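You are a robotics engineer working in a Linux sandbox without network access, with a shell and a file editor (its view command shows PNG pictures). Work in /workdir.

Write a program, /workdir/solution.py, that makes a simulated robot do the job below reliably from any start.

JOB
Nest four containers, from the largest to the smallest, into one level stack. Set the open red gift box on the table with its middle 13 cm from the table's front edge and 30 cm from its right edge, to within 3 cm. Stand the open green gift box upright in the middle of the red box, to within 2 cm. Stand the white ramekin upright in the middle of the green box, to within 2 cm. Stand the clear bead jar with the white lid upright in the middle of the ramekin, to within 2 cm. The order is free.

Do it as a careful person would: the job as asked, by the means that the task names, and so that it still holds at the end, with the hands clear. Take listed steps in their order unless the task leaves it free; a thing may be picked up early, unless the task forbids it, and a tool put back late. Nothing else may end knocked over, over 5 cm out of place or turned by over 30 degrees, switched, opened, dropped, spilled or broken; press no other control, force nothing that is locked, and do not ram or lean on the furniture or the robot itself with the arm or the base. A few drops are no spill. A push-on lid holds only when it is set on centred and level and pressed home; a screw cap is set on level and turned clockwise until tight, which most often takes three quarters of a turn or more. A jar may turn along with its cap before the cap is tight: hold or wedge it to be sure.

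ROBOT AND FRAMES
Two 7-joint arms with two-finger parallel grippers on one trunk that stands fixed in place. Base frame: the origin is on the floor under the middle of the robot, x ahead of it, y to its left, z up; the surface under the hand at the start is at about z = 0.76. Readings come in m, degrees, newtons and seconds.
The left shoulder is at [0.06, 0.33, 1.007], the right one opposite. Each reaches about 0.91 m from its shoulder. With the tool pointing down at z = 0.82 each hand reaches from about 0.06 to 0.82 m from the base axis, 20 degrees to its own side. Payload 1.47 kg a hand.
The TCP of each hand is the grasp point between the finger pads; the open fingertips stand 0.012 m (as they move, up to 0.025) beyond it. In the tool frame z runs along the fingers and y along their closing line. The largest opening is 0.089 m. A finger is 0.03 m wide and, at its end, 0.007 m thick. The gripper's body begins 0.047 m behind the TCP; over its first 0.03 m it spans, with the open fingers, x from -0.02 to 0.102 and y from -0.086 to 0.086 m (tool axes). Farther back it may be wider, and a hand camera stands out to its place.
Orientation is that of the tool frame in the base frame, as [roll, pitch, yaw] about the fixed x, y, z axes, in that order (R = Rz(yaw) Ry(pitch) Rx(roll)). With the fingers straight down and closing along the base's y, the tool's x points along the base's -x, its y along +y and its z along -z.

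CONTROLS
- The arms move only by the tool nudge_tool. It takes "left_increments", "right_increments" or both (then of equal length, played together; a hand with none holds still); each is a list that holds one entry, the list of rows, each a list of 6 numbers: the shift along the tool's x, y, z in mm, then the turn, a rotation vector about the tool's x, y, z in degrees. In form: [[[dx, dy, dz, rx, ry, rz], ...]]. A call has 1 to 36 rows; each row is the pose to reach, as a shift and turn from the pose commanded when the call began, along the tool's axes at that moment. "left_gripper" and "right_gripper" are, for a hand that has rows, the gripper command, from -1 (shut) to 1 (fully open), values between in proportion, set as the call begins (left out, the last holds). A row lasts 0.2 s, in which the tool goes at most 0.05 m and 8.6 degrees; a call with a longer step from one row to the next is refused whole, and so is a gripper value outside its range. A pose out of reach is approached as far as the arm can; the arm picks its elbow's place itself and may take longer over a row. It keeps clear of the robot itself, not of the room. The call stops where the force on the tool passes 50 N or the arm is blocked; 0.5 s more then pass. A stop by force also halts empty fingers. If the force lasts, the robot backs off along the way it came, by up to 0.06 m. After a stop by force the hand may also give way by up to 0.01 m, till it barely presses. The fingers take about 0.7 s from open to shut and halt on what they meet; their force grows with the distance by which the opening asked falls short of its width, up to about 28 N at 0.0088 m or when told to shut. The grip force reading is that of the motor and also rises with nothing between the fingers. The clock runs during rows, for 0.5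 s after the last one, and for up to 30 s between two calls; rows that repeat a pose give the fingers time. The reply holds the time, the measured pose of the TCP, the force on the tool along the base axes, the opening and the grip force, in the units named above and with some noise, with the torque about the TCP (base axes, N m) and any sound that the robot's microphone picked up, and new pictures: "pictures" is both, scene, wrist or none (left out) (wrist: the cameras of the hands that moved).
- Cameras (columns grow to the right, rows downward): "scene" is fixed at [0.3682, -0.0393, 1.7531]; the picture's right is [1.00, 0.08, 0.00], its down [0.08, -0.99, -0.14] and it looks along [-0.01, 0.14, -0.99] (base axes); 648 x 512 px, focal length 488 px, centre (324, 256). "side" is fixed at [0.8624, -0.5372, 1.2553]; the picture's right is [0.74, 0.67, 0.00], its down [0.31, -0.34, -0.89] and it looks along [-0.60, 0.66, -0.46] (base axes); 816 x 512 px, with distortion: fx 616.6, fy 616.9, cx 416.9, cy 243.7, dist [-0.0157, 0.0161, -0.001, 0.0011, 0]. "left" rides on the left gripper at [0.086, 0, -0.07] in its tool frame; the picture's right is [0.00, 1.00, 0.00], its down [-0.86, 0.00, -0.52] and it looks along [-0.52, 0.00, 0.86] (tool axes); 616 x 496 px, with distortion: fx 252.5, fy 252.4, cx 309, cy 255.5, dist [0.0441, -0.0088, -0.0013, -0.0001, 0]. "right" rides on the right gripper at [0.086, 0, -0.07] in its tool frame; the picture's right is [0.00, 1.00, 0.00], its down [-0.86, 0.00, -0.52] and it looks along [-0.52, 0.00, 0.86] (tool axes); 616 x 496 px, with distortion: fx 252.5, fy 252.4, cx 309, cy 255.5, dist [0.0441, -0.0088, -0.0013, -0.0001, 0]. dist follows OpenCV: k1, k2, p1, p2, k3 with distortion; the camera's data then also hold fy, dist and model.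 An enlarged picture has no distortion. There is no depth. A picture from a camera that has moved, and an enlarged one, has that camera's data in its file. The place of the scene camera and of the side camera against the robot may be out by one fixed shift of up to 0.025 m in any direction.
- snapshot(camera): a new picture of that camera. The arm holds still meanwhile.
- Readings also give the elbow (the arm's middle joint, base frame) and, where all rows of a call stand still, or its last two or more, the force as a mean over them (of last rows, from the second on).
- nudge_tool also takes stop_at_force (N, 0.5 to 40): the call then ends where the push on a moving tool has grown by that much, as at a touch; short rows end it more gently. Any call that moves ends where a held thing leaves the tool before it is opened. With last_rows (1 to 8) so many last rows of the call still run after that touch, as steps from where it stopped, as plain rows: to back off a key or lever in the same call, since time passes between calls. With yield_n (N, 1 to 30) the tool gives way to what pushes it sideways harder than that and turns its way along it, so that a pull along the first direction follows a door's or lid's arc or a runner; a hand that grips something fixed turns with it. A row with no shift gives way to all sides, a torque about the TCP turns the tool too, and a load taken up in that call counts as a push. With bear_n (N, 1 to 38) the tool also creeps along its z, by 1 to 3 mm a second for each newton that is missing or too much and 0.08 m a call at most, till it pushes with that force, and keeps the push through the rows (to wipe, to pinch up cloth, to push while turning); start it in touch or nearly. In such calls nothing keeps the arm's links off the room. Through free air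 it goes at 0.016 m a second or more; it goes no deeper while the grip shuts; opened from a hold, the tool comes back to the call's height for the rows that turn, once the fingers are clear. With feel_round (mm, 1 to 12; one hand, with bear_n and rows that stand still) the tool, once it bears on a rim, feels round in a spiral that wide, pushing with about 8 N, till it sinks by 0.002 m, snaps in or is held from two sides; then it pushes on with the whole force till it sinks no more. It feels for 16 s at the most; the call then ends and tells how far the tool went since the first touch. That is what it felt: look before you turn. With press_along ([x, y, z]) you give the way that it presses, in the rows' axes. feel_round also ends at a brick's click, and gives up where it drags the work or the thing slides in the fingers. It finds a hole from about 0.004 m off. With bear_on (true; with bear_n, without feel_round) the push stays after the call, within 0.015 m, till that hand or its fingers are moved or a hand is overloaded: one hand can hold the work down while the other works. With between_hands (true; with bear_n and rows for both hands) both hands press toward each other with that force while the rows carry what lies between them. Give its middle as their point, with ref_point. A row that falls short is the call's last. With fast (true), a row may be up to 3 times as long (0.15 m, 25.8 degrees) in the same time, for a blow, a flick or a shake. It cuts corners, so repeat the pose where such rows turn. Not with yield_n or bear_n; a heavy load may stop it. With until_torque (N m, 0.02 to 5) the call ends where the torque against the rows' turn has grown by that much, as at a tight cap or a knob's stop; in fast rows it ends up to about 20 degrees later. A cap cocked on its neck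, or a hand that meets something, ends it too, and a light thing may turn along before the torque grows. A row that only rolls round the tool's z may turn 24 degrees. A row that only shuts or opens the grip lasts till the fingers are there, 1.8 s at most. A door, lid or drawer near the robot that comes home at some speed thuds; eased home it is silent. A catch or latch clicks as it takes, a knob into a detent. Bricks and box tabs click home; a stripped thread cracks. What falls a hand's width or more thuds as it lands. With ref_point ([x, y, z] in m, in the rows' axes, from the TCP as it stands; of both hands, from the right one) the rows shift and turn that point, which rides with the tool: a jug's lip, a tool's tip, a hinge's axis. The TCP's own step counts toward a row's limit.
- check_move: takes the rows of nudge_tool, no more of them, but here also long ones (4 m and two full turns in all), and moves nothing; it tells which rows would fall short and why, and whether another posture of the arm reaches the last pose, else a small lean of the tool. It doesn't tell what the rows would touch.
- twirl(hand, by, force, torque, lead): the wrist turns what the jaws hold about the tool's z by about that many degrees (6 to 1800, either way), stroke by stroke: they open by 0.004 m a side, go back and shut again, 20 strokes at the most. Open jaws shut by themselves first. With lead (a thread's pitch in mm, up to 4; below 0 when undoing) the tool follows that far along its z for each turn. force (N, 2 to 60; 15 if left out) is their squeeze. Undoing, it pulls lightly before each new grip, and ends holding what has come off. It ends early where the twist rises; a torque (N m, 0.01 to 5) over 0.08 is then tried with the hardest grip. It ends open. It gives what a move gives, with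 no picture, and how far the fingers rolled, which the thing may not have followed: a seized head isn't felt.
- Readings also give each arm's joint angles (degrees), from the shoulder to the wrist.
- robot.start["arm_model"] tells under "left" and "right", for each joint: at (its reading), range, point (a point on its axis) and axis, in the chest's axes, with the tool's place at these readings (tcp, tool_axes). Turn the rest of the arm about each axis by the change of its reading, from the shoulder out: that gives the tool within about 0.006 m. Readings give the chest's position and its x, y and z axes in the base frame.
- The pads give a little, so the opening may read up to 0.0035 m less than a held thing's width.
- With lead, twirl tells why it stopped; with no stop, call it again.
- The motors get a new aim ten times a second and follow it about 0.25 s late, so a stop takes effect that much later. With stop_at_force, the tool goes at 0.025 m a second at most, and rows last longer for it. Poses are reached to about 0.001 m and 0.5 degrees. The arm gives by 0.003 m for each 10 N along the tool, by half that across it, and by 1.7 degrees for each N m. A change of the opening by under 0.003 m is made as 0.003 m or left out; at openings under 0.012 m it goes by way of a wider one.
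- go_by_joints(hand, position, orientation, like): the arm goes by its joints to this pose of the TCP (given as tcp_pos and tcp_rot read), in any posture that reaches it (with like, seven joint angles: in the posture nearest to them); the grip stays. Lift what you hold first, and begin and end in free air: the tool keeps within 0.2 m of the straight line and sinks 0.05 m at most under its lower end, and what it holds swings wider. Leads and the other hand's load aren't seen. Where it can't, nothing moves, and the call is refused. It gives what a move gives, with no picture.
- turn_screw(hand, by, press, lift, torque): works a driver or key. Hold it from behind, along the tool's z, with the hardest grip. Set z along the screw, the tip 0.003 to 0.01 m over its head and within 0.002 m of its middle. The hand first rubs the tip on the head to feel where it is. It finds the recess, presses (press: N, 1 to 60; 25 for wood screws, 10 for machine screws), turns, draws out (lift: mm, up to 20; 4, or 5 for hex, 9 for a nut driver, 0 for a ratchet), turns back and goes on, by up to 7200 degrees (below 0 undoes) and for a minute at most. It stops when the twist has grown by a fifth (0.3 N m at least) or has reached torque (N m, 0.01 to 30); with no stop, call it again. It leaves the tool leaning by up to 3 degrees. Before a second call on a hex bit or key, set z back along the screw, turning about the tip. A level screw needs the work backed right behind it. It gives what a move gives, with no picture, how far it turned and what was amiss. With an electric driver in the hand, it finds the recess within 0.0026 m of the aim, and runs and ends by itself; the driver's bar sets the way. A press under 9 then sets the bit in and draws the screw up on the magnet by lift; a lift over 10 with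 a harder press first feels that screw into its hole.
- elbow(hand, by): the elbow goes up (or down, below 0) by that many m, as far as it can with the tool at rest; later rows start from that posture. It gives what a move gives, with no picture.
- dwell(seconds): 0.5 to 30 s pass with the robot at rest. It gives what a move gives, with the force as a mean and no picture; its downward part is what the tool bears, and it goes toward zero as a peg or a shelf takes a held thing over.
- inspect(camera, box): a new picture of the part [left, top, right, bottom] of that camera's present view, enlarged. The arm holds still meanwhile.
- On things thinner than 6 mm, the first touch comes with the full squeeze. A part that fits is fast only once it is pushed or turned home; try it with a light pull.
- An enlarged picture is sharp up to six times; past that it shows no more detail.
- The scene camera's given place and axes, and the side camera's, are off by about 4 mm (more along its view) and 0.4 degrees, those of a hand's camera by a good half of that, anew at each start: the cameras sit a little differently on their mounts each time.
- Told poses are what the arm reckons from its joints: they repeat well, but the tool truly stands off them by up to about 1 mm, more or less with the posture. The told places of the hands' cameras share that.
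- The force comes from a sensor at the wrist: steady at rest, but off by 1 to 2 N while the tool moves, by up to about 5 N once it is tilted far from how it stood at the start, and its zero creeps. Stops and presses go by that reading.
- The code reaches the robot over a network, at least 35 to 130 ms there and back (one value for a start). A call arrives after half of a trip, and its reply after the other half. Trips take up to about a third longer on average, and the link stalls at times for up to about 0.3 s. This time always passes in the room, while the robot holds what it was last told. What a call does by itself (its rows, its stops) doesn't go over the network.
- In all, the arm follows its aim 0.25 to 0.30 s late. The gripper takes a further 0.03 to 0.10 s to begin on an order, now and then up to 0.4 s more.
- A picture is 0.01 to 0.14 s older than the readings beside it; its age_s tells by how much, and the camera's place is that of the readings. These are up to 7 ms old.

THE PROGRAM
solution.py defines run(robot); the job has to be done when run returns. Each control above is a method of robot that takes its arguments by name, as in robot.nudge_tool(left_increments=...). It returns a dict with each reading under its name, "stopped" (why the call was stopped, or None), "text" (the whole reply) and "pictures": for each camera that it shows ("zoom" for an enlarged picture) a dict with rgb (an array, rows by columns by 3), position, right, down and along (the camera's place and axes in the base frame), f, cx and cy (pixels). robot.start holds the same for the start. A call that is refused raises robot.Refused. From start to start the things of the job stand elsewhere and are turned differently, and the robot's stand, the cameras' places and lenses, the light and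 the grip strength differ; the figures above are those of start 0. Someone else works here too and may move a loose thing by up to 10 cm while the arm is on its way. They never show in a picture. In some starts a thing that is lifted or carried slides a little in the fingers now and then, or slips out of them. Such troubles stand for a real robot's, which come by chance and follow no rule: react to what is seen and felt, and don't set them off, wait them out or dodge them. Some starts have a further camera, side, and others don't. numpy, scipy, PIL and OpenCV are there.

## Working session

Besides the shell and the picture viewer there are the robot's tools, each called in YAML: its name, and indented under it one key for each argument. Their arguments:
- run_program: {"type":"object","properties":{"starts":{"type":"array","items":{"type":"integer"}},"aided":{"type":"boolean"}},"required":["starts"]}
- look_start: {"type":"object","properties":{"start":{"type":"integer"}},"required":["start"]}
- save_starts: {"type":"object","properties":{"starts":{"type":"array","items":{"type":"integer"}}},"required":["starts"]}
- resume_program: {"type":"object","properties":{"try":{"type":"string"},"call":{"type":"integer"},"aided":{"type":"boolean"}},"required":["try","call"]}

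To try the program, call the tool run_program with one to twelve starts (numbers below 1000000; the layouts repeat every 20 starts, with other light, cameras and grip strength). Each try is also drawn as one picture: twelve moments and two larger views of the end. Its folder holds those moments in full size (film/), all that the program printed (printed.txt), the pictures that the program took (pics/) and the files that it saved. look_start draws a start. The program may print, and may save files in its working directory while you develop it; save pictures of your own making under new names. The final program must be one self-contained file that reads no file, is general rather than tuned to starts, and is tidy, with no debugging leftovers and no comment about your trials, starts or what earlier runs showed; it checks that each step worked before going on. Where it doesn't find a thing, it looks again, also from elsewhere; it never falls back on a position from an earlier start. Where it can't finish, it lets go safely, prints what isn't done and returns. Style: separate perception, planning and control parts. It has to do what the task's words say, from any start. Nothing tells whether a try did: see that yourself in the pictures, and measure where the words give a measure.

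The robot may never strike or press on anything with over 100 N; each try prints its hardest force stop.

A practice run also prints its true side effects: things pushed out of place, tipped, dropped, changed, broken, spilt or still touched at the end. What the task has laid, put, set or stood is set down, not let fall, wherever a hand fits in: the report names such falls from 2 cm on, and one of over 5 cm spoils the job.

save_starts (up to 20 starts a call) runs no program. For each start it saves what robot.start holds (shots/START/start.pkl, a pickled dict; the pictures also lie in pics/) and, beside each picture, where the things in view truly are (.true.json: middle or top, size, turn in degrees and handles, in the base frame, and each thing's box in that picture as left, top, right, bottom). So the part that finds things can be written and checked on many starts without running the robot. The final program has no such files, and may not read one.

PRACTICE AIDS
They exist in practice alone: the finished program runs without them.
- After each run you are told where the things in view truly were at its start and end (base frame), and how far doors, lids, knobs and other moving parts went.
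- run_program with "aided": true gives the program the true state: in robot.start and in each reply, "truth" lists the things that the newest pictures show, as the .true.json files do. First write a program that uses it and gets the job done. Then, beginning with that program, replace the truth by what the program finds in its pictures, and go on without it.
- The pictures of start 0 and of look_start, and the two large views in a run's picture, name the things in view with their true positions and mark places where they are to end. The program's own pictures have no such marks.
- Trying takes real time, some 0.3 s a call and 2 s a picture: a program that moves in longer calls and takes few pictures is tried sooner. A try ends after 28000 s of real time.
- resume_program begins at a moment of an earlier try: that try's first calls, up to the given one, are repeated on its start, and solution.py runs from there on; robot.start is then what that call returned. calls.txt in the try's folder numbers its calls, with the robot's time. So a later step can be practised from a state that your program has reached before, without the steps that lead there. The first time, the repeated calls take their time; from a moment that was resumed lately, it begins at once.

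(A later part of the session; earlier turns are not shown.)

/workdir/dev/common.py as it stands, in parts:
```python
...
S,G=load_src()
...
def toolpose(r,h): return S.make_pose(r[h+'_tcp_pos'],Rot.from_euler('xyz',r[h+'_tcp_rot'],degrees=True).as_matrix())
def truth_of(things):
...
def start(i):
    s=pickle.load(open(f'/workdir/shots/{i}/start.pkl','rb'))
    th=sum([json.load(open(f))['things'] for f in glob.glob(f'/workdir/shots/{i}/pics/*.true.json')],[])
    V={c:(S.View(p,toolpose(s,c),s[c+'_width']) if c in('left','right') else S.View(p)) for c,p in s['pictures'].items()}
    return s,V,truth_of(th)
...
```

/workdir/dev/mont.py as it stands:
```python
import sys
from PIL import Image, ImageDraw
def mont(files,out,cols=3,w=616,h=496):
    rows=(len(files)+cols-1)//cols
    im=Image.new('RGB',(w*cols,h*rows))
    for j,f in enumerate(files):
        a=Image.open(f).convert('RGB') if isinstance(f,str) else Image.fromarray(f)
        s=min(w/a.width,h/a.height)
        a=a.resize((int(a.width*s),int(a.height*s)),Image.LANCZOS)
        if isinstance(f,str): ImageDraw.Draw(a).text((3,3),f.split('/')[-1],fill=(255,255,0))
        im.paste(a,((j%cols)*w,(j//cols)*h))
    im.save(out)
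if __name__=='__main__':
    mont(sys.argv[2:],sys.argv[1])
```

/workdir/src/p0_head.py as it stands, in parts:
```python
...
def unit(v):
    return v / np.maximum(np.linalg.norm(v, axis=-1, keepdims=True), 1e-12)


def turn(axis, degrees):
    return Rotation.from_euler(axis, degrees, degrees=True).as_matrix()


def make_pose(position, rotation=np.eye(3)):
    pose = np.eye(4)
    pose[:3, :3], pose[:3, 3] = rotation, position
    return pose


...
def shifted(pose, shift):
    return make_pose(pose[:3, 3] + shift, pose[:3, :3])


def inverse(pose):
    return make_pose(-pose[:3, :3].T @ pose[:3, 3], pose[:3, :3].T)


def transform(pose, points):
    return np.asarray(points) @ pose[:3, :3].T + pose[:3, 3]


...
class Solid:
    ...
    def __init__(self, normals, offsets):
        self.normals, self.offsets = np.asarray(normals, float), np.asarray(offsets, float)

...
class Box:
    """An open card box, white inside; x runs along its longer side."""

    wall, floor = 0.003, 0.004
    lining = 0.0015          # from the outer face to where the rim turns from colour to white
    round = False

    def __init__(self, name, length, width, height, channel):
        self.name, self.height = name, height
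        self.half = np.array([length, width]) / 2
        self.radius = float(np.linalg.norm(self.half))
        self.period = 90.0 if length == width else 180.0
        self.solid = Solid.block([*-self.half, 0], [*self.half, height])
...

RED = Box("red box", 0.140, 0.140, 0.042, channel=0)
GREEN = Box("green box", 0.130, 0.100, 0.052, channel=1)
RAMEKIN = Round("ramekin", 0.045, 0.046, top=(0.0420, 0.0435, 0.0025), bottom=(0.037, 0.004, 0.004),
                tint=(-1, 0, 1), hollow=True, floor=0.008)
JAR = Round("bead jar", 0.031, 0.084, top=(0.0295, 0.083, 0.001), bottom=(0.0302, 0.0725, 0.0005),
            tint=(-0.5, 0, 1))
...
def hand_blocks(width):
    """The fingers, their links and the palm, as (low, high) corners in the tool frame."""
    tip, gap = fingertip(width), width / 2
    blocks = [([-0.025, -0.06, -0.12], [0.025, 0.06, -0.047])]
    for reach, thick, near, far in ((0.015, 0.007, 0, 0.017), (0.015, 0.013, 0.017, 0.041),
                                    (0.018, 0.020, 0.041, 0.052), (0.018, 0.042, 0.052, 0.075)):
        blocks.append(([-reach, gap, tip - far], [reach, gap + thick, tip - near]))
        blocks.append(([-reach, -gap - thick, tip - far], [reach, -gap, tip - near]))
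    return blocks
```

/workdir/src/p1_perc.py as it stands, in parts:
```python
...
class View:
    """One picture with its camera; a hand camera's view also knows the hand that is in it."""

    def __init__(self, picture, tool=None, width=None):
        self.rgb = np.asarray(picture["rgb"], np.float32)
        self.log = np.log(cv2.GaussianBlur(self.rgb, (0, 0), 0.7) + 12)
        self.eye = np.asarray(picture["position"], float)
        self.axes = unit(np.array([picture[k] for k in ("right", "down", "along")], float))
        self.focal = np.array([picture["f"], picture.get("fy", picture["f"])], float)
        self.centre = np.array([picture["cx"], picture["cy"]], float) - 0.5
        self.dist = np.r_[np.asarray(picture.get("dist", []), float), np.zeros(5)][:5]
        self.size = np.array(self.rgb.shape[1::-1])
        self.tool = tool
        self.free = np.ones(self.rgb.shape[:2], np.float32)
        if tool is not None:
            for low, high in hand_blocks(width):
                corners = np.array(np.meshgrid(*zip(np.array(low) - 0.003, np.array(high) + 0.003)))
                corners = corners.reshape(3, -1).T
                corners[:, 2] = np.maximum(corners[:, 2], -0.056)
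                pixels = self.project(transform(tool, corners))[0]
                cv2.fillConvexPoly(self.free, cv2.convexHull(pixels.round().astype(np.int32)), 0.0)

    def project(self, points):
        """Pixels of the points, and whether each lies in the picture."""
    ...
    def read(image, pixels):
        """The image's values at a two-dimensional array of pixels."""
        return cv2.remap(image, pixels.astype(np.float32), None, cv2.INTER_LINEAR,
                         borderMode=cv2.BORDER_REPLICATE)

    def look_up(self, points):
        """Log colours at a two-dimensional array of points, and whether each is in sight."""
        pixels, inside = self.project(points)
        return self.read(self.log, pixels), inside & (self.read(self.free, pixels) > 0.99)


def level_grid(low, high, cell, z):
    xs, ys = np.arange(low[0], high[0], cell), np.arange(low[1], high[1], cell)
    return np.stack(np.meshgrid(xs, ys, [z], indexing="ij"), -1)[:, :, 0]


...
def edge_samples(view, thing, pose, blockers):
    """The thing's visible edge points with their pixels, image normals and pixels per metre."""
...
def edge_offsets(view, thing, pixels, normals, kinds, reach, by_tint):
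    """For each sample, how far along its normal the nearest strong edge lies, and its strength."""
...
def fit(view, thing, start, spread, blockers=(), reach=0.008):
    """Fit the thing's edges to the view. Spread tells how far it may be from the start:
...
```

View /tmp/a.png

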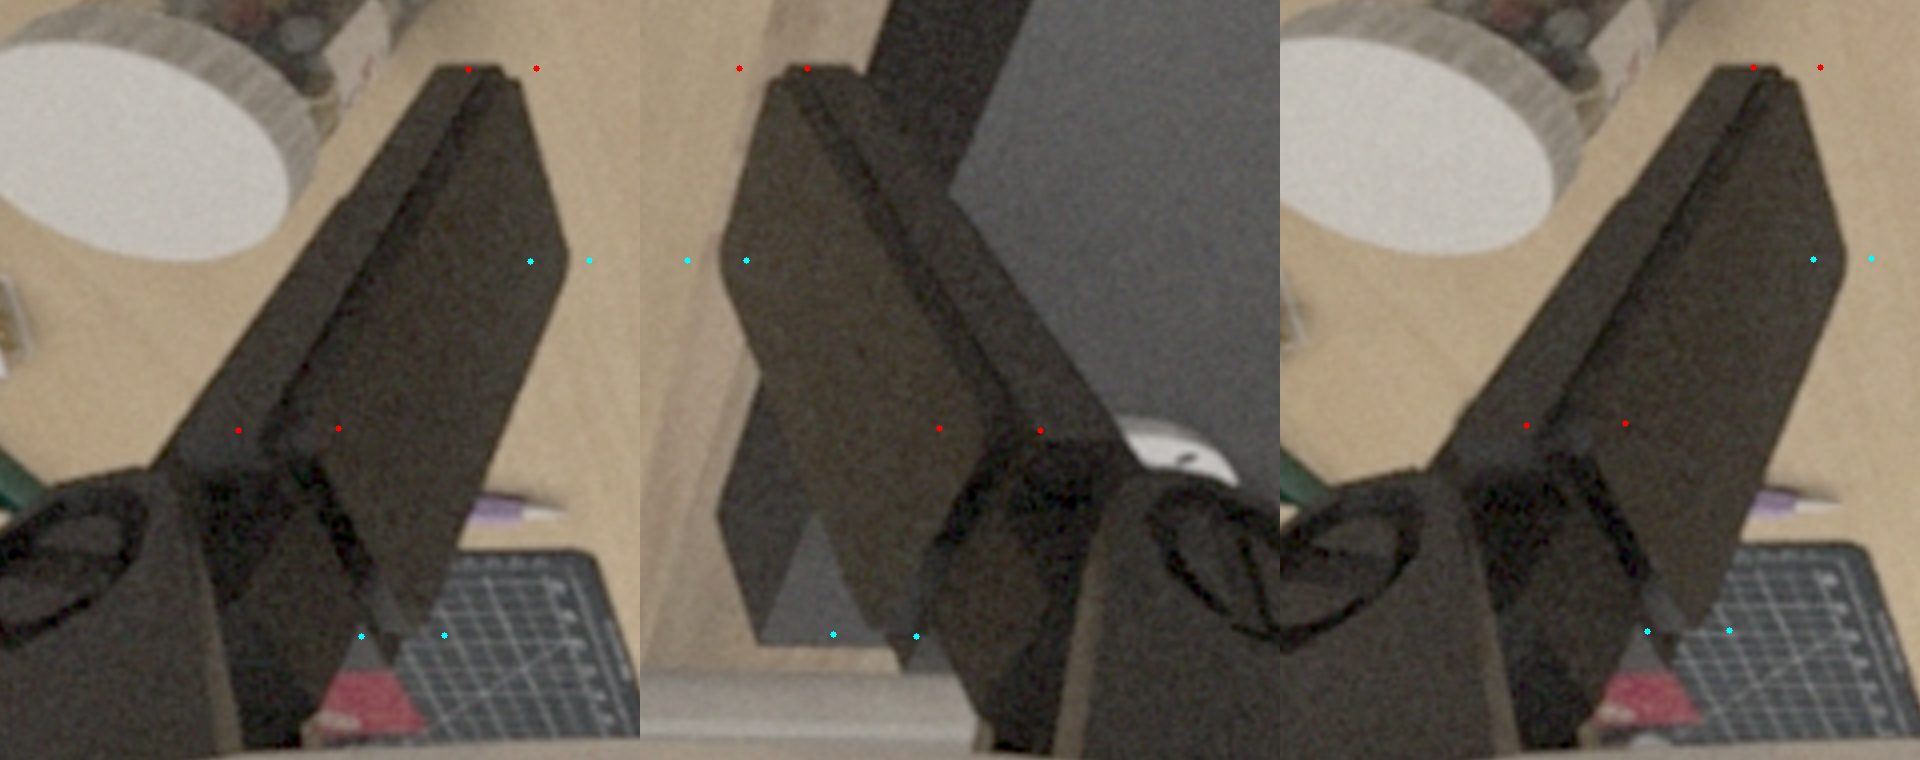

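```bash
cd /workdir; python3 - <<'EOF'
import re
s=open('src/p0_head.py').read()
s=s.replace('''RED = Box(''','''class OpenFingers:
    """The outline of the fully open fingers as the hand camera sees it, in the tool frame."""

    height, tint, sharp, paint = 0.0, -np.ones(3) / 3, -np.ones(3) / 3, np.zeros(3)
    round = False
    # One finger's outer edge, its tip, and the end and back of its pad: from, to, outward.
    lines = [((0.016, 0.0538, 0.010), (0.016, 0.0538, -0.003), (0, 1, 0)),
             ((0.016, 0.0495, 0.0115), (0.016, 0.0530, 0.0115), (0, 0, 1)),
             ((0.012, 0.0465, 0.011), (-0.011, 0.0465, 0.011), (0, -1, 0)),
             ((-0.015, 0.0465, 0.007), (-0.015, 0.0465, -0.020), (0, -1, 0))]

    def edges(self, eye):
        parts = []
        for mirror in np.array([[1, 1, 1], [1, -1, 1]]):
            for start, end, out in np.array(self.lines) * mirror:
                parts.append([np.linspace(start, end, 14), np.tile(unit(end - start), (14, 1)),
                              np.tile(out, (14, 1)), np.zeros(14, int)])
        return [np.concatenate(part) for part in zip(*parts)]


RED = Box(''')
open('src/p0_head.py','w').write(s)
s=open('src/p1_perc.py').read()
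s=s.replace('''def __init__(self, picture, tool=None, width=None):''','''def __init__(self, picture, tool=None, width=None, mount=np.eye(4)):''')
s=s.replace('''        self.tool = tool
        self.free = np.ones(self.rgb.shape[:2], np.float32)
        if tool is not None:
''','''        self.tool = tool
        self.free = np.ones(self.rgb.shape[:2], np.float32)
        if tool is not None:
            correction = tool @ mount @ inverse(tool)
            self.eye, self.axes = transform(correction, self.eye), self.axes @ correction[:3, :3].T
''')
s+='''
def camera_mount(picture, tool):
    """How the hand camera sits off its told place (tool frame), from a picture of the open fingers."""
    view = View(picture)
    fits = [fit(view, OpenFingers(), shifted(tool, view.axes[2] * depth), [0.004, 0.004, 0.004, 0.05, 0.05, 0.05])
            for depth in (-0.004, 0.0, 0.004)]
    best = max(fits, key=lambda found: found.support)
    return (inverse(best.pose) @ tool if best.support > 0.55 else None), best.support

'''
open('src/p1_perc.py','w').write(s)
EOF
cd dev; cat > t5.py <<'EOF'
from common import *
A=[]
for i in range(20):
    s=pickle.load(open(f'/workdir/shots/{i}/start.pkl','rb')); line=f'{i:2d}'
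    for h in('left','right'):
        m,sup=S.camera_mount(s['pictures'][h],toolpose(s,h))
        if m is None: line+=f' | none {sup:.2f}'; continue
        e=(S.transform(m,[0.086,0,-0.07])-[0.086,0,-0.07])*1000; A.append(e)
        line+=' | '+''.join(f'{x:5.1f}' for x in e)+f' {sup:.2f}'
    print(line)
print(np.mean(A,0),np.std(A,0))
for run in('004_start4','004_start11'):
    for tag,h,st,r in pickle.load(open(f'/workdir/runs/{run}/log.pkl','rb')):
        if h!='scene' and st[h+'_width']>0.088:
            m,sup=S.camera_mount(r['pictures'][h],toolpose(st,h))
            print(run,h,tag,None if m is None else np.round((S.transform(m,[0.086,0,-0.07])-[0.086,0,-0.07])*1000,1),round(sup,2))
EOF
python3 t5.py
```

```text
 0 |   5.8 -1.1 -3.2 0.81 |   3.5 -0.9 -3.4 0.89
 1 |   4.7 -0.6  0.0 0.88 |   3.5 -0.4 -0.3 0.78
 2 |   4.3 -1.5 -1.2 0.91 |   8.5 -1.9 -4.5 0.88
 3 |   2.9  0.7 -0.1 0.74 |   5.9  0.8 -2.2 0.98
 4 |   5.1 -3.2  3.3 0.78 |   4.0 -2.2 -1.2 0.88
 5 |   5.7 -0.7 -0.6 0.80 |   3.0 -1.6 -2.2 0.93
 6 |   7.2  0.5 -5.7 0.94 |   7.2  0.2 -5.3 1.00
 7 |   4.3  0.3 -1.4 0.76 |   1.8  0.2  2.9 0.81
 8 |   4.1 -1.4 -2.1 0.76 |   2.1 -2.5  1.8 0.95
 9 |   4.0 -1.5  0.3 0.78 |   4.7  2.9 -4.5 0.86
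10 |   4.6 -1.6 -4.4 0.80 |   3.1  0.4  0.1 0.98
11 |  -1.2 -0.9  1.3 0.89 |   4.1 -0.7 -1.0 0.96
12 |   3.1  1.1 -0.4 0.92 |   4.3 -2.1 -2.6 1.00
13 |   4.2 -0.6 -1.3 0.84 |   0.4  0.3  2.3 0.97
14 |   6.9  0.6 -5.0 0.75 |   1.6  1.1 -1.2 0.82
15 |   3.6 -0.7 -1.8 0.98 |   2.6 -2.8 -1.9 0.88
16 |   3.6  1.6 -0.9 0.79 |   1.9  1.7 -1.3 0.88
17 |   1.3  0.8 -2.5 0.74 |   3.1  1.5 -0.7 0.94
18 |   3.6  1.6 -0.5 0.85 |   6.5 -1.1 -2.7 0.81
19 |   6.6 -1.3 -7.1 0.73 |   4.0 -0.5 -5.7 0.95
[ 3.99760881 -0.38754432 -1.67678345] [1.92604391 1.37345813 2.35581567]
004_start4 left survey [ 5.  -3.4  4.9] 0.83
004_start4 right survey [ 3.8 -2.  -1.4] 0.88
004_start4 left red check [ 5.5 -2.8  3.2] 0.82
004_start4 left green check [ 4.7 -2.9  4. ] 0.79
004_start4 right ramekin check [ 4.3 -1.6 -1.6] 0.88
004_start4 right bead jar check [ 4.1 -2.1 -1.2] 0.88
004_start4 right final [ 4.  -1.9 -1. ] 0.88
004_start11 left survey [-1.5 -0.8  0.6] 0.82
004_start11 right survey [ 4.1 -0.5 -0.5] 0.99
004_start11 left red check [-0.8 -0.4  0.8] 0.84
004_start11 left green check [-1.2 -0.2  1.7] 0.85
004_start11 right ramekin check [ 3.6 -1.3 -1. ] 0.92
004_start11 right bead jar check [ 3.7 -0.9 -0.5] 0.88
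004_start11 right final [ 3.4 -0.4 -0.8] 1.0
```

```bash
cd /workdir/dev; cat > calib.py <<'EOF'
from common import *
from scipy.optimize import least_squares
from scipy.sparse import lil_matrix
runs=sys.argv[1:]
F=S.OpenFingers(); L0=np.array(F.lines,float)
obs=[]; cams={}; eps={}
for run in runs:
    for tag,h,st,r in pickle.load(open(f'/workdir/runs/{run}/log.pkl','rb')):
        if h=='scene': continue
        tool=toolpose(st,h); w=st[h+'_width']; p=r['pictures'][h]
        if (run,h) not in cams:
            m,_=S.camera_mount(p,tool); e=S.transform(m,[0.086,0,-0.07])-[0.086,0,-0.07]-np.array([0.004,0,-0.0017])*(L0[0,0,1]==0.0538)
            cams[(run,h)]=(len(cams),np.r_[e*1000,0,0,0])
        if tag.split()[-1] not in('look','pre','at','check','off','open','survey','final'): continue
        T=truth_of(r['truth']); v=S.View(p,tool,w); v0=S.View(p)
        for th in S.THINGS:
            if th.name not in T: continue
            P=T[th.name]
            if np.linalg.norm(P[:3,3]-v.eye)>0.3: continue
            key=(run,th.name,tuple(np.round(P[:3,3]*1000)))
            eps.setdefault(key,(len(eps),P))
            bl=[o.solid.at(T[o.name],0.002) for o in S.THINGS if o is not th and o.name in T]
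            obs.append(dict(v=v,eye=v.eye.copy(),axes=v.axes.copy(),tool=tool,cam=cams[(run,h)][0],ep=eps[key][0],th=th,bl=bl,tag=run+tag))
        if w>0.088: obs.append(dict(v=v0,eye=v.eye.copy(),axes=v.axes.copy(),tool=tool,cam=cams[(run,h)][0],ep=None,th=F,bl=[],tag=run+tag))
EP=[p for i,p in eps.values()]
names=['lining','boxh','rR','rz','rr','fR','fz','jR','jz','jbR','jbz','outer','tip','pady','padz','padx']
g0=np.array([S.Box.lining,0,*S.RAMEKIN.top,*S.RAMEKIN.bottom[:2],*S.JAR.top[:2],*S.JAR.bottom[:2],0,0,0,0,0])*1000
H=[S.RED.height,S.GREEN.height]
nc,ne,ng=len(cams),len(EP),len(g0)
x=np.r_[g0,np.concatenate([c[1] for c in cams.values()]),np.zeros(3*ne)]
def setg(g):
    g=g/1000
    S.Box.lining=g[0]; S.RED.height=H[0]+g[1]; S.GREEN.height=H[1]+g[1]
    S.RAMEKIN.top=tuple(g[2:5]); S.RAMEKIN.bottom=(g[5],g[6],S.RAMEKIN.bottom[2]); S.JAR.top=(g[7],g[8],0.001); S.JAR.bottom=(g[9],g[10],0.0005)
    L=L0.copy(); L[0,:2,1]+=g[11]; L[1,:2,2]+=g[12]; L[2:,:2,1]+=g[13]; L[2,:2,2]+=g[14]; L[3,:2,0]+=g[15]; F.lines=L
def setv(o,x):
    c=x[ng+6*o['cam']:][:6]; R=Rot.from_rotvec(c[3:],degrees=True).as_matrix(); C=np.array([0.086,0,-0.07])
    m=S.make_pose(C+c[:3]/1000-R@C,R); corr=o['tool']@m@S.inverse(o['tool'])
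    o['v'].eye=S.transform(corr,o['eye']); o['v'].axes=o['axes']@corr[:3,:3].T
    if o['ep'] is None: return o['tool']
    e=x[ng+6*nc+3*o['ep']:][:3]; P=EP[o['ep']]
    return S.make_pose(P[:3,3]+[e[0]/1000,e[1]/1000,0],S.turn('z',e[2])@P[:3,:3])
def measure(x,span):
    setg(x[:ng])
    for o in obs:
        P=setv(o,x); v=o['v']; th=o['th']
        pts,pix,n,k,sh=S.edge_samples(v,th,P,o['bl'])
        o['n']=0
        if len(pts)<10: continue
        zoom=v.focal[0]/((pts-v.eye)@v.axes[2])
        off,st=S.edge_offsets(v,th,pix,n,k,np.clip(span*zoom,2.5,30),False)
        ok=st>0.03
        if ok.sum()<5: continue
        o.update(n=ok.sum(),m=(pix+off[:,None]*n)[ok],nr=n[ok],k=k[ok],pts=S.transform(S.inverse(P),pts[ok]),eyel=S.transform(S.inverse(P),v.eye))
        o['idx']=np.argmin(np.linalg.norm(o['pts'][:,None]-th.edges(o['eyel'])[0][None],axis=-1),1); o['N']=len(th.edges(o['eyel'])[0])
        # linearise local points in the shape constants
        o['g']=x[:ng].copy()
    act=[o for o in obs if o['n']]
    for o in act: o['dP']=np.zeros((ng,o['n'],3))
    for j in range(ng):
        g=x[:ng].copy(); g[j]+=1e-4; setg(g)
        for o in act:
            e=o['th'].edges(o['eyel'])[0]
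            if len(e)==o['N']: o['dP'][j]=(e[o['idx']]-o['pts'])/1e-4
    setg(x[:ng]); return act
def res1(o,x):
    P=setv(o,x); pts=o['pts']+np.tensordot(x[:ng]-o['g'],o['dP'],1)
    return ((o['v'].project(S.transform(P,pts))[0]-o['m'])*o['nr']).sum(1)
prior=np.r_[np.full(ng,1/2.),np.tile([1/3.]*3+[1/.25]*3,nc),np.tile([1/.3,1/.3,1/.3],ne)]*4
x0=np.r_[g0,np.zeros(6*nc+3*ne)]
for span in(0.004,0.003,0.002,0.0015,0.0015):
    act=measure(x,span)
    for it in range(4):
        A=np.diag(prior**2); b=-prior**2*(x-x0)
        for o in act:
            r=res1(o,x); cols=list(range(ng))+list(range(ng+6*o['cam'],ng+6*o['cam']+6))+([] if o['ep'] is None else list(range(ng+6*nc+3*o['ep'],ng+6*nc+3*o['ep']+3)))
            J=[]
            for j in cols:
                y=x.copy(); y[j]+=0.01; J.append((res1(o,y)-r)/0.01)
            J=np.array(J).T; w=1/(1+(r/(span*500))**2)**2*0.3
            A[np.ix_(cols,cols)]+=J.T@(J*w[:,None]); b[cols]-=J.T@(w*r)
        x=x+np.linalg.solve(A,b)
print(dict(zip(names,np.round(x[:ng],2).tolist())))
for k,c in cams.items(): print(k,np.round(x[ng+6*c[0]:][:6],2))
print('episodes rms',np.std(x[ng+6*nc:].reshape(-1,3),0))
for th in (*S.THINGS,F):
    for k in range(3):
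        r=[res1(o,x)[o['k']==k] for o in act if o['th'] is th]; r=np.concatenate(r)
        if len(r): print(getattr(th,'name','fingers'),k,len(r),'median',round(np.median(r),2),'mad',round(np.median(np.abs(r)),2),'>1px',round(np.mean(np.abs(r)>1),2))
setg(x[:ng]); print(np.round(F.lines[:,:2],4).tolist())
EOF
time python3 calib.py 004_start4 004_start11
```

```text
{'lining': 0.45, 'boxh': 0.29, 'rR': 42.74, 'rz': 44.93, 'rr': 2.57, 'fR': 38.71, 'fz': 3.56, 'jR': 29.55, 'jz': 83.57, 'jbR': 30.23, 'jbz': 72.91, 'outer': -2.29, 'tip': -2.37, 'pady': -1.34, 'padz': 0.2, 'padx': -0.47}
('004_start4', 'left') [ 1.4  -2.79  5.42 -0.   -0.04  0.01]
('004_start4', 'right') [ 0.45 -2.07  0.48  0.19  0.06 -0.06]
('004_start11', 'left') [-4.64 -0.62  3.39 -0.01 -0.07  0.04]
('004_start11', 'right') [-0.06 -0.74  0.85  0.06 -0.03  0.05]
episodes rms [0.03492282 0.04030549 0.03164095]
red box 0 2208 median -0.02 mad 0.42 >1px 0.2
green box 0 2392 median -0.07 mad 0.55 >1px 0.21
ramekin 1 1048 median -0.1 mad 0.43 >1px 0.19
ramekin 2 448 median -0.01 mad 0.35 >1px 0.11
bead jar 1 1381 median 0.03 mad 0.42 >1px 0.16
fingers 0 1382 median 0.17 mad 0.62 >1px 0.31
[[[0.016, 0.0515, 0.01], [0.016, 0.0515, -0.003]], [[0.016, 0.0495, 0.0091], [0.016, 0.053, 0.0091]], [[0.012, 0.0452, 0.0112], [-0.011, 0.0452, 0.0112]], [[-0.0155, 0.0452, 0.007], [-0.0155, 0.0452, -0.02]]]
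real	0m15.774s
user	0m15.102s
sys	0m0.808s
```

```bash
cd /workdir/dev; sed -i 's/\*4$/*1/' calib.py; cat >> calib.py <<'EOF'
if os.environ.get('PLOT'):
    ims=[]
    for o in act:
        if o['tag'] in os.environ['PLOT'].split(','):
            r=res1(o,x); im=cv2.resize(o['v'].rgb.astype(np.uint8),None,fx=1.5,fy=1.5)
            for m,n,rr in zip(o['m'],o['nr'],r):
                cv2.line(im,tuple((m*1.5).astype(int)),tuple(((m-n*rr*10)*1.5).astype(int)),(0,255,255),1,cv2.LINE_AA)
            ims.append((o['tag'],im))
    d={}
    for t,im in ims: d[t]=im if t not in d else np.where((im.astype(int)@[-1,1,1]>400)[...,None],im,d[t])
    mont(list(d.values()),'/tmp/a.png',2,924,744)
EOF
PLOT="004_start11red check,004_start11green pre" python3 calib.py 004_start4 004_start11
```

```text
{'lining': 0.38, 'boxh': -0.1, 'rR': 42.78, 'rz': 45.38, 'rr': 2.29, 'fR': 38.88, 'fz': 3.31, 'jR': 29.5, 'jz': 83.28, 'jbR': 30.29, 'jbz': 72.91, 'outer': -2.61, 'tip': -2.39, 'pady': -1.49, 'padz': 0.37, 'padx': -0.36}
('004_start4', 'left') [ 1.34 -3.17  6.   -0.05 -0.11 -0.15]
('004_start4', 'right') [ 0.02 -1.66  0.74  0.41  0.19 -0.08]
('004_start11', 'left') [-4.72 -0.77  3.7  -0.02 -0.06 -0.04]
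('004_start11', 'right') [ 0.16 -0.47  1.22  0.16 -0.09  0.05]
episodes rms [0.16750682 0.13162132 0.12190064]
red box 0 2224 median 0.0 mad 0.36 >1px 0.16
green box 0 2395 median -0.04 mad 0.42 >1px 0.16
ramekin 1 1054 median 0.01 mad 0.3 >1px 0.12
ramekin 2 462 median 0.03 mad 0.38 >1px 0.16
bead jar 1 1368 median -0.0 mad 0.33 >1px 0.1
fingers 0 1373 median 0.03 mad 0.49 >1px 0.27
[[[0.016, 0.0512, 0.01], [0.016, 0.0512, -0.003]], [[0.016, 0.0495, 0.0091], [0.016, 0.053, 0.0091]], [[0.012, 0.045, 0.0114], [-0.011, 0.045, 0.0114]], [[-0.0154, 0.045, 0.007], [-0.0154, 0.045, -0.02]]]
```

View /tmp/a.png

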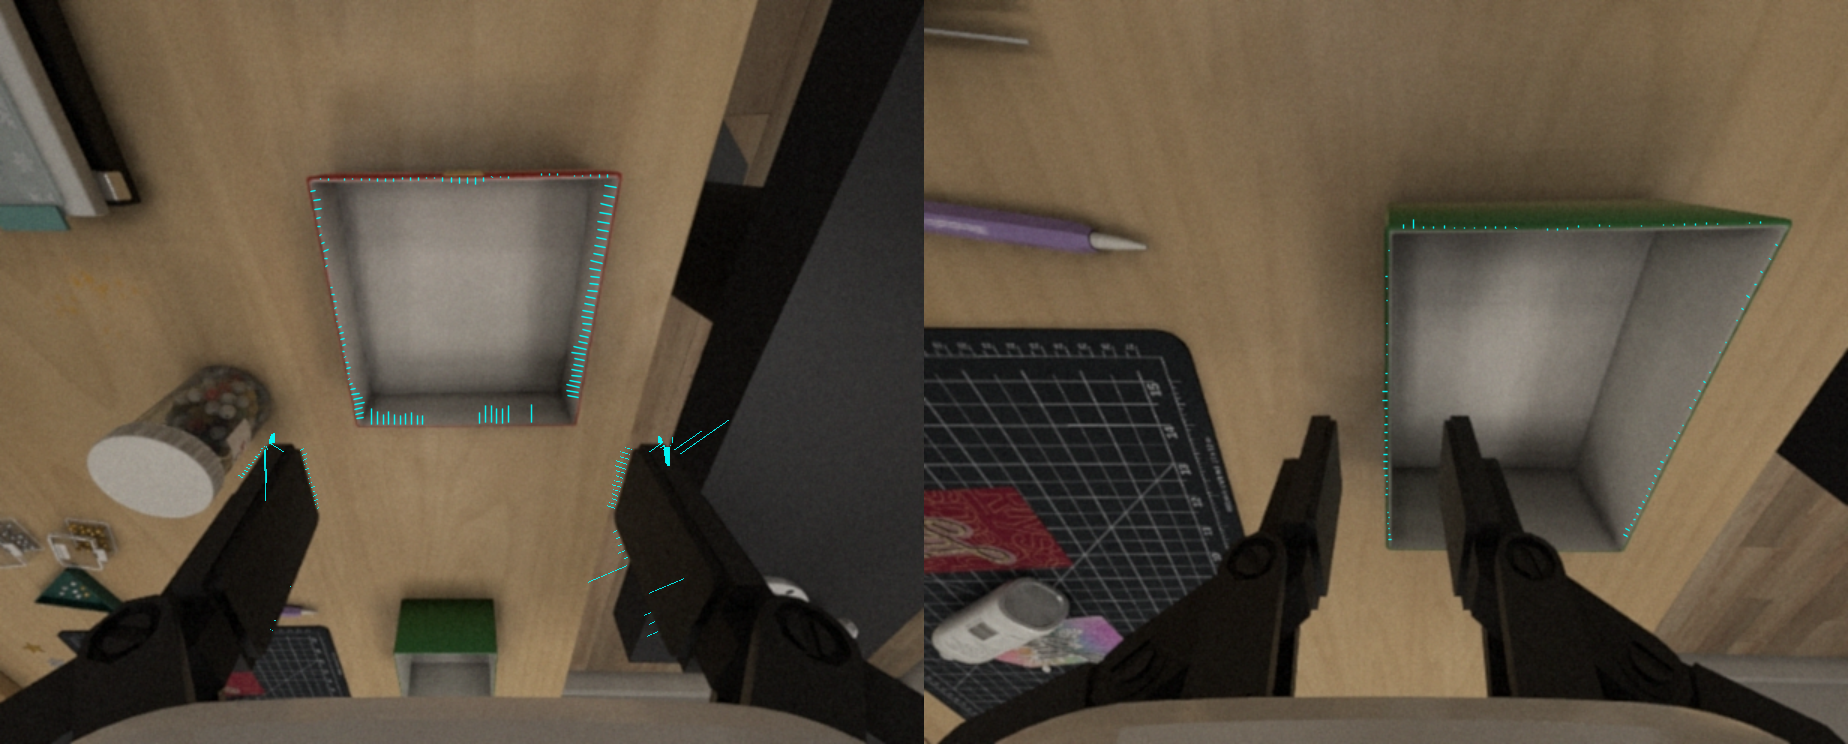

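```bash
cd /workdir/dev; python3 - <<'EOF'
s=open('calib.py').read()
s=s.replace("'padz','padx']","'padz','padx','thinbias','thickbias','tipy','rbias']+['f%d'%i for i in range(len(cams))]").replace("0,0,0,0,0])*1000","0,0,0,0,0,0,0,0,0]+[0]*len(cams))*1000")
s=s.replace("def setv(o,x):\n","def setv(o,x):\n    o['v'].focal=np.array([252.5,252.4])*(1+x[19+o['cam']]/100*FOC)\n")
s=s.replace("runs=sys.argv[1:]","runs=sys.argv[1:]; FOC=float(os.environ.get('FOC',0))")
s=s.replace("-o['m'])*o['nr']).sum(1)","-o['m'])*o['nr']).sum(1)+bias(o,x)")
s=s.replace("def res1(o,x):","""def bias(o,x):
    th=o['th']
    if th in(S.RED,S.GREEN):
        out=th.edges(None)[2][o['idx']]; sight=S.unit(o['eyel']-o['pts']); thin=(out*sight).sum(1)<0.03
        return np.where(thin,x[16],x[17])
    return 0
def res1(o,x):""")
s=s.replace("x[19+o['cam']]","x[20+o['cam']]")
s=s.replace("print(dict(zip(names,np.round(x[:ng],2).tolist())))","print(dict(zip(names,np.round(x[:ng],2).tolist())))")
open('calib.py','w').write(s)
EOF
FOC=0 python3 calib.py 004_start4 004_start11; FOC=1 python3 calib.py 004_start4 004_start11
```

```text
{'lining': 0.58, 'boxh': 0.02, 'rR': 42.76, 'rz': 45.32, 'rr': 2.28, 'fR': 38.85, 'fz': 3.22, 'jR': 29.51, 'jz': 83.16, 'jbR': 30.29, 'jbz': 72.84, 'outer': -2.64, 'tip': -2.37, 'pady': -1.53, 'padz': 0.35, 'padx': -0.31, 'thinbias': 0.14, 'thickbias': 0.66, 'tipy': 0.0, 'rbias': 0.0, 'f0': 0.0, 'f1': 0.0, 'f2': 0.0, 'f3': 0.0}
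('004_start4', 'left') [ 1.13 -3.18  5.91 -0.06 -0.02 -0.14]
('004_start4', 'right') [-0.06 -1.67  0.73  0.42  0.24 -0.08]
('004_start11', 'left') [-4.84 -0.64  3.61  0.    0.03 -0.02]
('004_start11', 'right') [ 0.13 -0.39  1.36  0.18 -0.09  0.09]
episodes rms [0.17766919 0.14194675 0.12325288]
red box 0 2218 median 0.03 mad 0.36 >1px 0.16
green box 0 2395 median -0.03 mad 0.37 >1px 0.13
ramekin 1 1054 median 0.01 mad 0.31 >1px 0.12
ramekin 2 461 median 0.02 mad 0.4 >1px 0.17
bead jar 1 1372 median -0.0 mad 0.35 >1px 0.1
fingers 0 1374 median 0.02 mad 0.49 >1px 0.27
[[[0.016, 0.0512, 0.01], [0.016, 0.0512, -0.003]], [[0.016, 0.0495, 0.0091], [0.016, 0.053, 0.0091]], [[0.012, 0.045, 0.0114], [-0.011, 0.045, 0.0114]], [[-0.0153, 0.045, 0.007], [-0.0153, 0.045, -0.02]]]
{'lining': 0.65, 'boxh': 0.1, 'rR': 42.74, 'rz': 45.37, 'rr': 2.29, 'fR': 38.85, 'fz': 3.32, 'jR': 29.48, 'jz': 83.25, 'jbR': 30.28, 'jbz': 72.94, 'outer': -2.67, 'tip': -2.4, 'pady': -1.48, 'padz': 0.45, 'padx': -0.47, 'thinbias': 0.24, 'thickbias': 0.84, 'tipy': -0.0, 'rbias': -0.0, 'f0': -0.77, 'f1': 0.27, 'f2': -0.44, 'f3': 0.05}
('004_start4', 'left') [ 0.69 -3.18  6.73 -0.05 -0.03 -0.15]
('004_start4', 'right') [ 0.03 -1.67  0.39  0.42  0.27 -0.08]
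('004_start11', 'left') [-5.11 -0.63  4.1   0.01  0.02 -0.02]
('004_start11', 'right') [ 0.1  -0.33  1.23  0.2  -0.08  0.11]
episodes rms [0.17137094 0.13959818 0.11940737]
red box 0 2202 median 0.02 mad 0.34 >1px 0.14
green box 0 2392 median -0.03 mad 0.35 >1px 0.14
ramekin 1 1054 median 0.01 mad 0.31 >1px 0.12
ramekin 2 464 median 0.01 mad 0.41 >1px 0.15
bead jar 1 1370 median -0.0 mad 0.33 >1px 0.1
fingers 0 1370 median 0.03 mad 0.51 >1px 0.26
[[[0.016, 0.0511, 0.01], [0.016, 0.0511, -0.003]], [[0.016, 0.0495, 0.0091], [0.016, 0.053, 0.0091]], [[0.012, 0.045, 0.0115], [-0.011, 0.045, 0.0115]], [[-0.0155, 0.045, 0.007], [-0.0155, 0.045, -0.02]]]
```

```bash
cd /workdir; python3 - <<'EOF'
s=open('src/p0_head.py').read()
a=s.index("    lines = [((0.016"); b=s.index("    def edges",a)
s=s[:a]+'''    lines = [((0.016, 0.0512, 0.0075), (0.016, 0.0512, -0.004), (0, 1, 0)),
             ((0.016, 0.0472, 0.0091), (0.016, 0.0502, 0.0091), (0, 0, 1)),
             ((0.012, 0.0450, 0.0114), (-0.011, 0.0450, 0.0114), (0, -1, 0)),
             ((-0.0153, 0.0450, 0.007), (-0.0153, 0.0450, -0.020), (0, -1, 0))]

'''+s[b:]
s=s.replace("lining = 0.0015 ","lining = 0.0008 ")
s=s.replace("top=(0.0420, 0.0435, 0.0025), bottom=(0.037, 0.004, 0.004)","top=(0.0427, 0.0450, 0.0023), bottom=(0.0388, 0.0034, 0.004)")
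s=s.replace("top=(0.0295, 0.083, 0.001), bottom=(0.0302, 0.0725, 0.0005)","top=(0.0295, 0.0832, 0.001), bottom=(0.0303, 0.0728, 0.0005)")
open('src/p0_head.py','w').write(s)
EOF
cd dev; cat > t6.py <<'EOF'
from common import *
F=S.OpenFingers(); R=[]; A=[]
for i in range(20):
    s=pickle.load(open(f'/workdir/shots/{i}/start.pkl','rb'))
    for h in('left','right'):
        tool=toolpose(s,h); m,sup=S.camera_mount(s['pictures'][h],tool)
        A.append(np.r_[(S.transform(m,[0.086,0,-0.07])-[0.086,0,-0.07])*1000,sup])
        v=S.View(s['pictures'][h]); pts,pix,n,k,sh=S.edge_samples(v,F,tool@S.inverse(m),())
        off,st=S.edge_offsets(v,F,pix,n,k,np.full(len(pix),3.),False); R.append(np.where(st>0.03,off,np.nan))
print(np.round(np.nanmedian(R,0).reshape(8,14),1)); print(np.round(np.nanmedian(np.abs(R-np.nanmedian(R,0)),0).reshape(8,14).mean(1),2))
print(np.mean(A,0),np.std(A,0),np.min(A,0))
EOF
python3 t6.py; python3 t5.py | tail -14
```

```text
[[ 0.1  0.1  0.1  0.1  0.1  0.1  0.1  0.1  0.1  0.1  0.1  0.1  0.1  0.2]
 [ 0.1  0.1  0.1  0.1  0.1  0.2  0.2  0.1  0.1  0.1  0.1  0.1  0.1  0.1]
 [-0.3  0.   0.1  0.  -0.   0.   0.   0.  -0.  -0.  -0.  -0.  -0.1 -0.1]
 [ 0.2  0.3  0.2  0.2  0.3  0.3  0.3  0.3  0.3  0.3  0.3  0.3  0.4  0.4]
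 [-0.   0.   0.   0.   0.   0.   0.1  0.1  0.1  0.1  0.1  0.1  0.1  0.1]
 [ 0.  -0.  -0.  -0.  -0.   0.   0.   0.   0.   0.   0.  -0.  -0.  -0.1]
 [-0.5 -0.1 -0.  -0.  -0.1 -0.1 -0.1 -0.  -0.  -0.  -0.  -0.  -0.  -0. ]
 [ 0.3  0.3  0.3  0.3  0.3  0.3  0.4  0.3  0.3  0.4  0.4  0.4  0.4  0.4]]
[0.13 0.25 0.2  0.17 0.09 0.1  0.09 0.15]
[ 0.23333725 -0.3564585   0.68187026  0.96325974] [1.86748825 1.33742498 2.36198187 0.05890034] [-4.65269687 -3.03714693 -3.8406983   0.74256004]
004_start4 left survey [ 1.4 -3.2  6.3] 0.99
004_start4 right survey [ 0.1 -2.1  0.6] 0.99
004_start4 left red check [ 1.1 -2.9  5.6] 0.82
004_start4 left green check [ 0.4 -3.1  6.3] 0.8
004_start4 right ramekin check [ 0.6 -1.7  0.4] 0.97
004_start4 right bead jar check [ 0.5 -2.1  0.8] 0.96
004_start4 right final [ 0.3 -2.   1. ] 1.0
004_start11 left survey [-4.8 -0.9  3.6] 0.99
004_start11 right survey [ 0.2 -0.5  1.7] 0.99
004_start11 left red check [-4.8 -0.6  3.2] 0.83
004_start11 left green check [-5.2 -0.4  4.1] 0.83
004_start11 right ramekin check [-0.2 -1.2  1.1] 0.96
004_start11 right bead jar check [-0.  -0.9  1.3] 0.96
004_start11 right final [-0.5 -0.3  1.3] 1.0
```

```bash
cd /workdir; python3 - <<'EOF'
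s=open('src/p0_head.py').read()
s=s.replace("((-0.0153, 0.0450, 0.007), (-0.0153, 0.0450, -0.020)","((-0.0157, 0.0450, 0.007), (-0.0157, 0.0450, -0.020)").replace("((0.012, 0.0450, 0.0114)","((0.010, 0.0450, 0.0114)")
s=s.replace('''((0.015, 0.007, 0, 0.017), (0.015, 0.013, 0.017, 0.041),
                                    (0.018, 0.020, 0.041, 0.052), (0.018, 0.042, 0.052, 0.075)):''','''((0.016, 0.007, 0, 0.017), (0.016, 0.0125, 0.017, 0.040),
                                    (0.018, 0.016, 0.040, 0.050), (0.018, 0.027, 0.050, 0.059),
                                    (0.018, 0.042, 0.059, 0.075)):''')
open('src/p0_head.py','w').write(s)
s=open('src/p1_perc.py').read()
s=s.replace("np.array(low) - 0.003, np.array(high) + 0.003","np.array(low) - 0.002, np.array(high) + 0.002")
open('src/p1_perc.py','w').write(s)
s=open('dev/common.py').read()
s=s.replace("S.View(p,toolpose(s,c),s[c+'_width']) if","S.View(p,toolpose(s,c),s[c+'_width'],S.camera_mount(p,toolpose(s,c))[0]) if")
s=s.replace("""    out=[]
    for tag,h,st,r in pickle.load(open(f'/workdir/runs/{run}/log.pkl','rb')):
        p=r['pictures'][h]
        v=S.View(p,toolpose(st,h),st[h+'_width']) if""","""    out=[]; M={}
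    for tag,h,st,r in pickle.load(open(f'/workdir/runs/{run}/log.pkl','rb')):
        p=r['pictures'][h]
        if h!='scene' and h not in M: M[h]=S.camera_mount(p,toolpose(st,h))[0]
        v=S.View(p,toolpose(st,h),st[h+'_width'],M[h]) if""")
open('dev/common.py','w').write(s)
EOF
cd dev; cat > t7.py <<'EOF'
from common import *
rows={}; ims=[]
for i in range(20):
    s,V,T=start(i)
    for c in('left','right','scene'):
        v=V[c]
        col,seen=v.look_up(S.level_grid((0.3,-0.3),(0.6,0.3),0.005,0.76)); w=np.median(col[seen],0)
        rows.setdefault('wood',[]).append([w[0]-w[1],w[2]-w[1],np.exp(w[1])-12])
        for th in S.THINGS:
            P=S.transform(T[th.name],S.level_grid((-0.012,-0.012),(0.012,0.012),0.004,th.height).reshape(-1,3))[None]
            col,seen=v.look_up(P)
            if seen.all() and c!='scene':
                m=np.median(col[0],0); rows.setdefault(th.name,[]).append([m[0]-m[1],m[2]-m[1],np.exp(m[1])-12]); m=m-w
                rows.setdefault(th.name+' rel',[]).append([m[0]-m[1],m[2]-m[1],m[1]])
        if i in(1,3,9,14) :
            g=S.level_grid((0.05,-0.7),(0.95,0.6),0.003,0.76); pix,ins=v.project(g); o=v.read(v.rgb,pix)*ins[...,None]
            ims.append((255*(o/255)**0.7).astype(np.uint8)[::-1,::-1].copy())
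for k,r in rows.items(): print(k,np.round(np.percentile(r,[0,10,50,90,100],axis=0).T,2).tolist())
mont(ims,'/tmp/a.png',3,434,300)
EOF
python3 t7.py
```

```text
wood [[0.06, 0.08, 0.12, 0.16, 0.17], [-0.3, -0.28, -0.24, -0.18, -0.15], [94.12, 104.07, 116.69, 132.94, 157.4]]
ramekin [[-0.05, -0.05, -0.01, 0.03, 0.04], [-0.09, -0.08, -0.02, 0.02, 0.04], [78.77, 80.61, 103.98, 116.31, 132.0]]
ramekin rel [[-0.15, -0.14, -0.13, -0.11, -0.11], [0.19, 0.19, 0.2, 0.22, 0.23], [-0.35, -0.25, -0.12, -0.03, -0.02]]
red box [[-0.04, -0.03, 0.01, 0.05, 0.06], [-0.09, -0.07, -0.04, 0.01, 0.04], [138.99, 145.16, 160.86, 186.45, 195.11]]
red box rel [[-0.12, -0.12, -0.11, -0.1, -0.09], [0.19, 0.19, 0.21, 0.21, 0.22], [0.18, 0.26, 0.32, 0.36, 0.39]]
green box [[-0.04, -0.03, 0.0, 0.05, 0.06], [-0.08, -0.08, -0.05, 0.01, 0.04], [102.6, 120.11, 131.36, 144.64, 167.6]]
green box rel [[-0.13, -0.13, -0.11, -0.1, -0.1], [0.18, 0.18, 0.2, 0.2, 0.21], [-0.07, 0.03, 0.11, 0.19, 0.25]]
bead jar [[-0.04, -0.03, 0.01, 0.04, 0.05], [-0.08, -0.07, -0.04, 0.02, 0.04], [141.68, 150.56, 168.7, 190.21, 195.12]]
bead jar rel [[-0.13, -0.13, -0.12, -0.11, -0.1], [0.19, 0.19, 0.2, 0.21, 0.22], [0.25, 0.29, 0.34, 0.37, 0.38]]
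```

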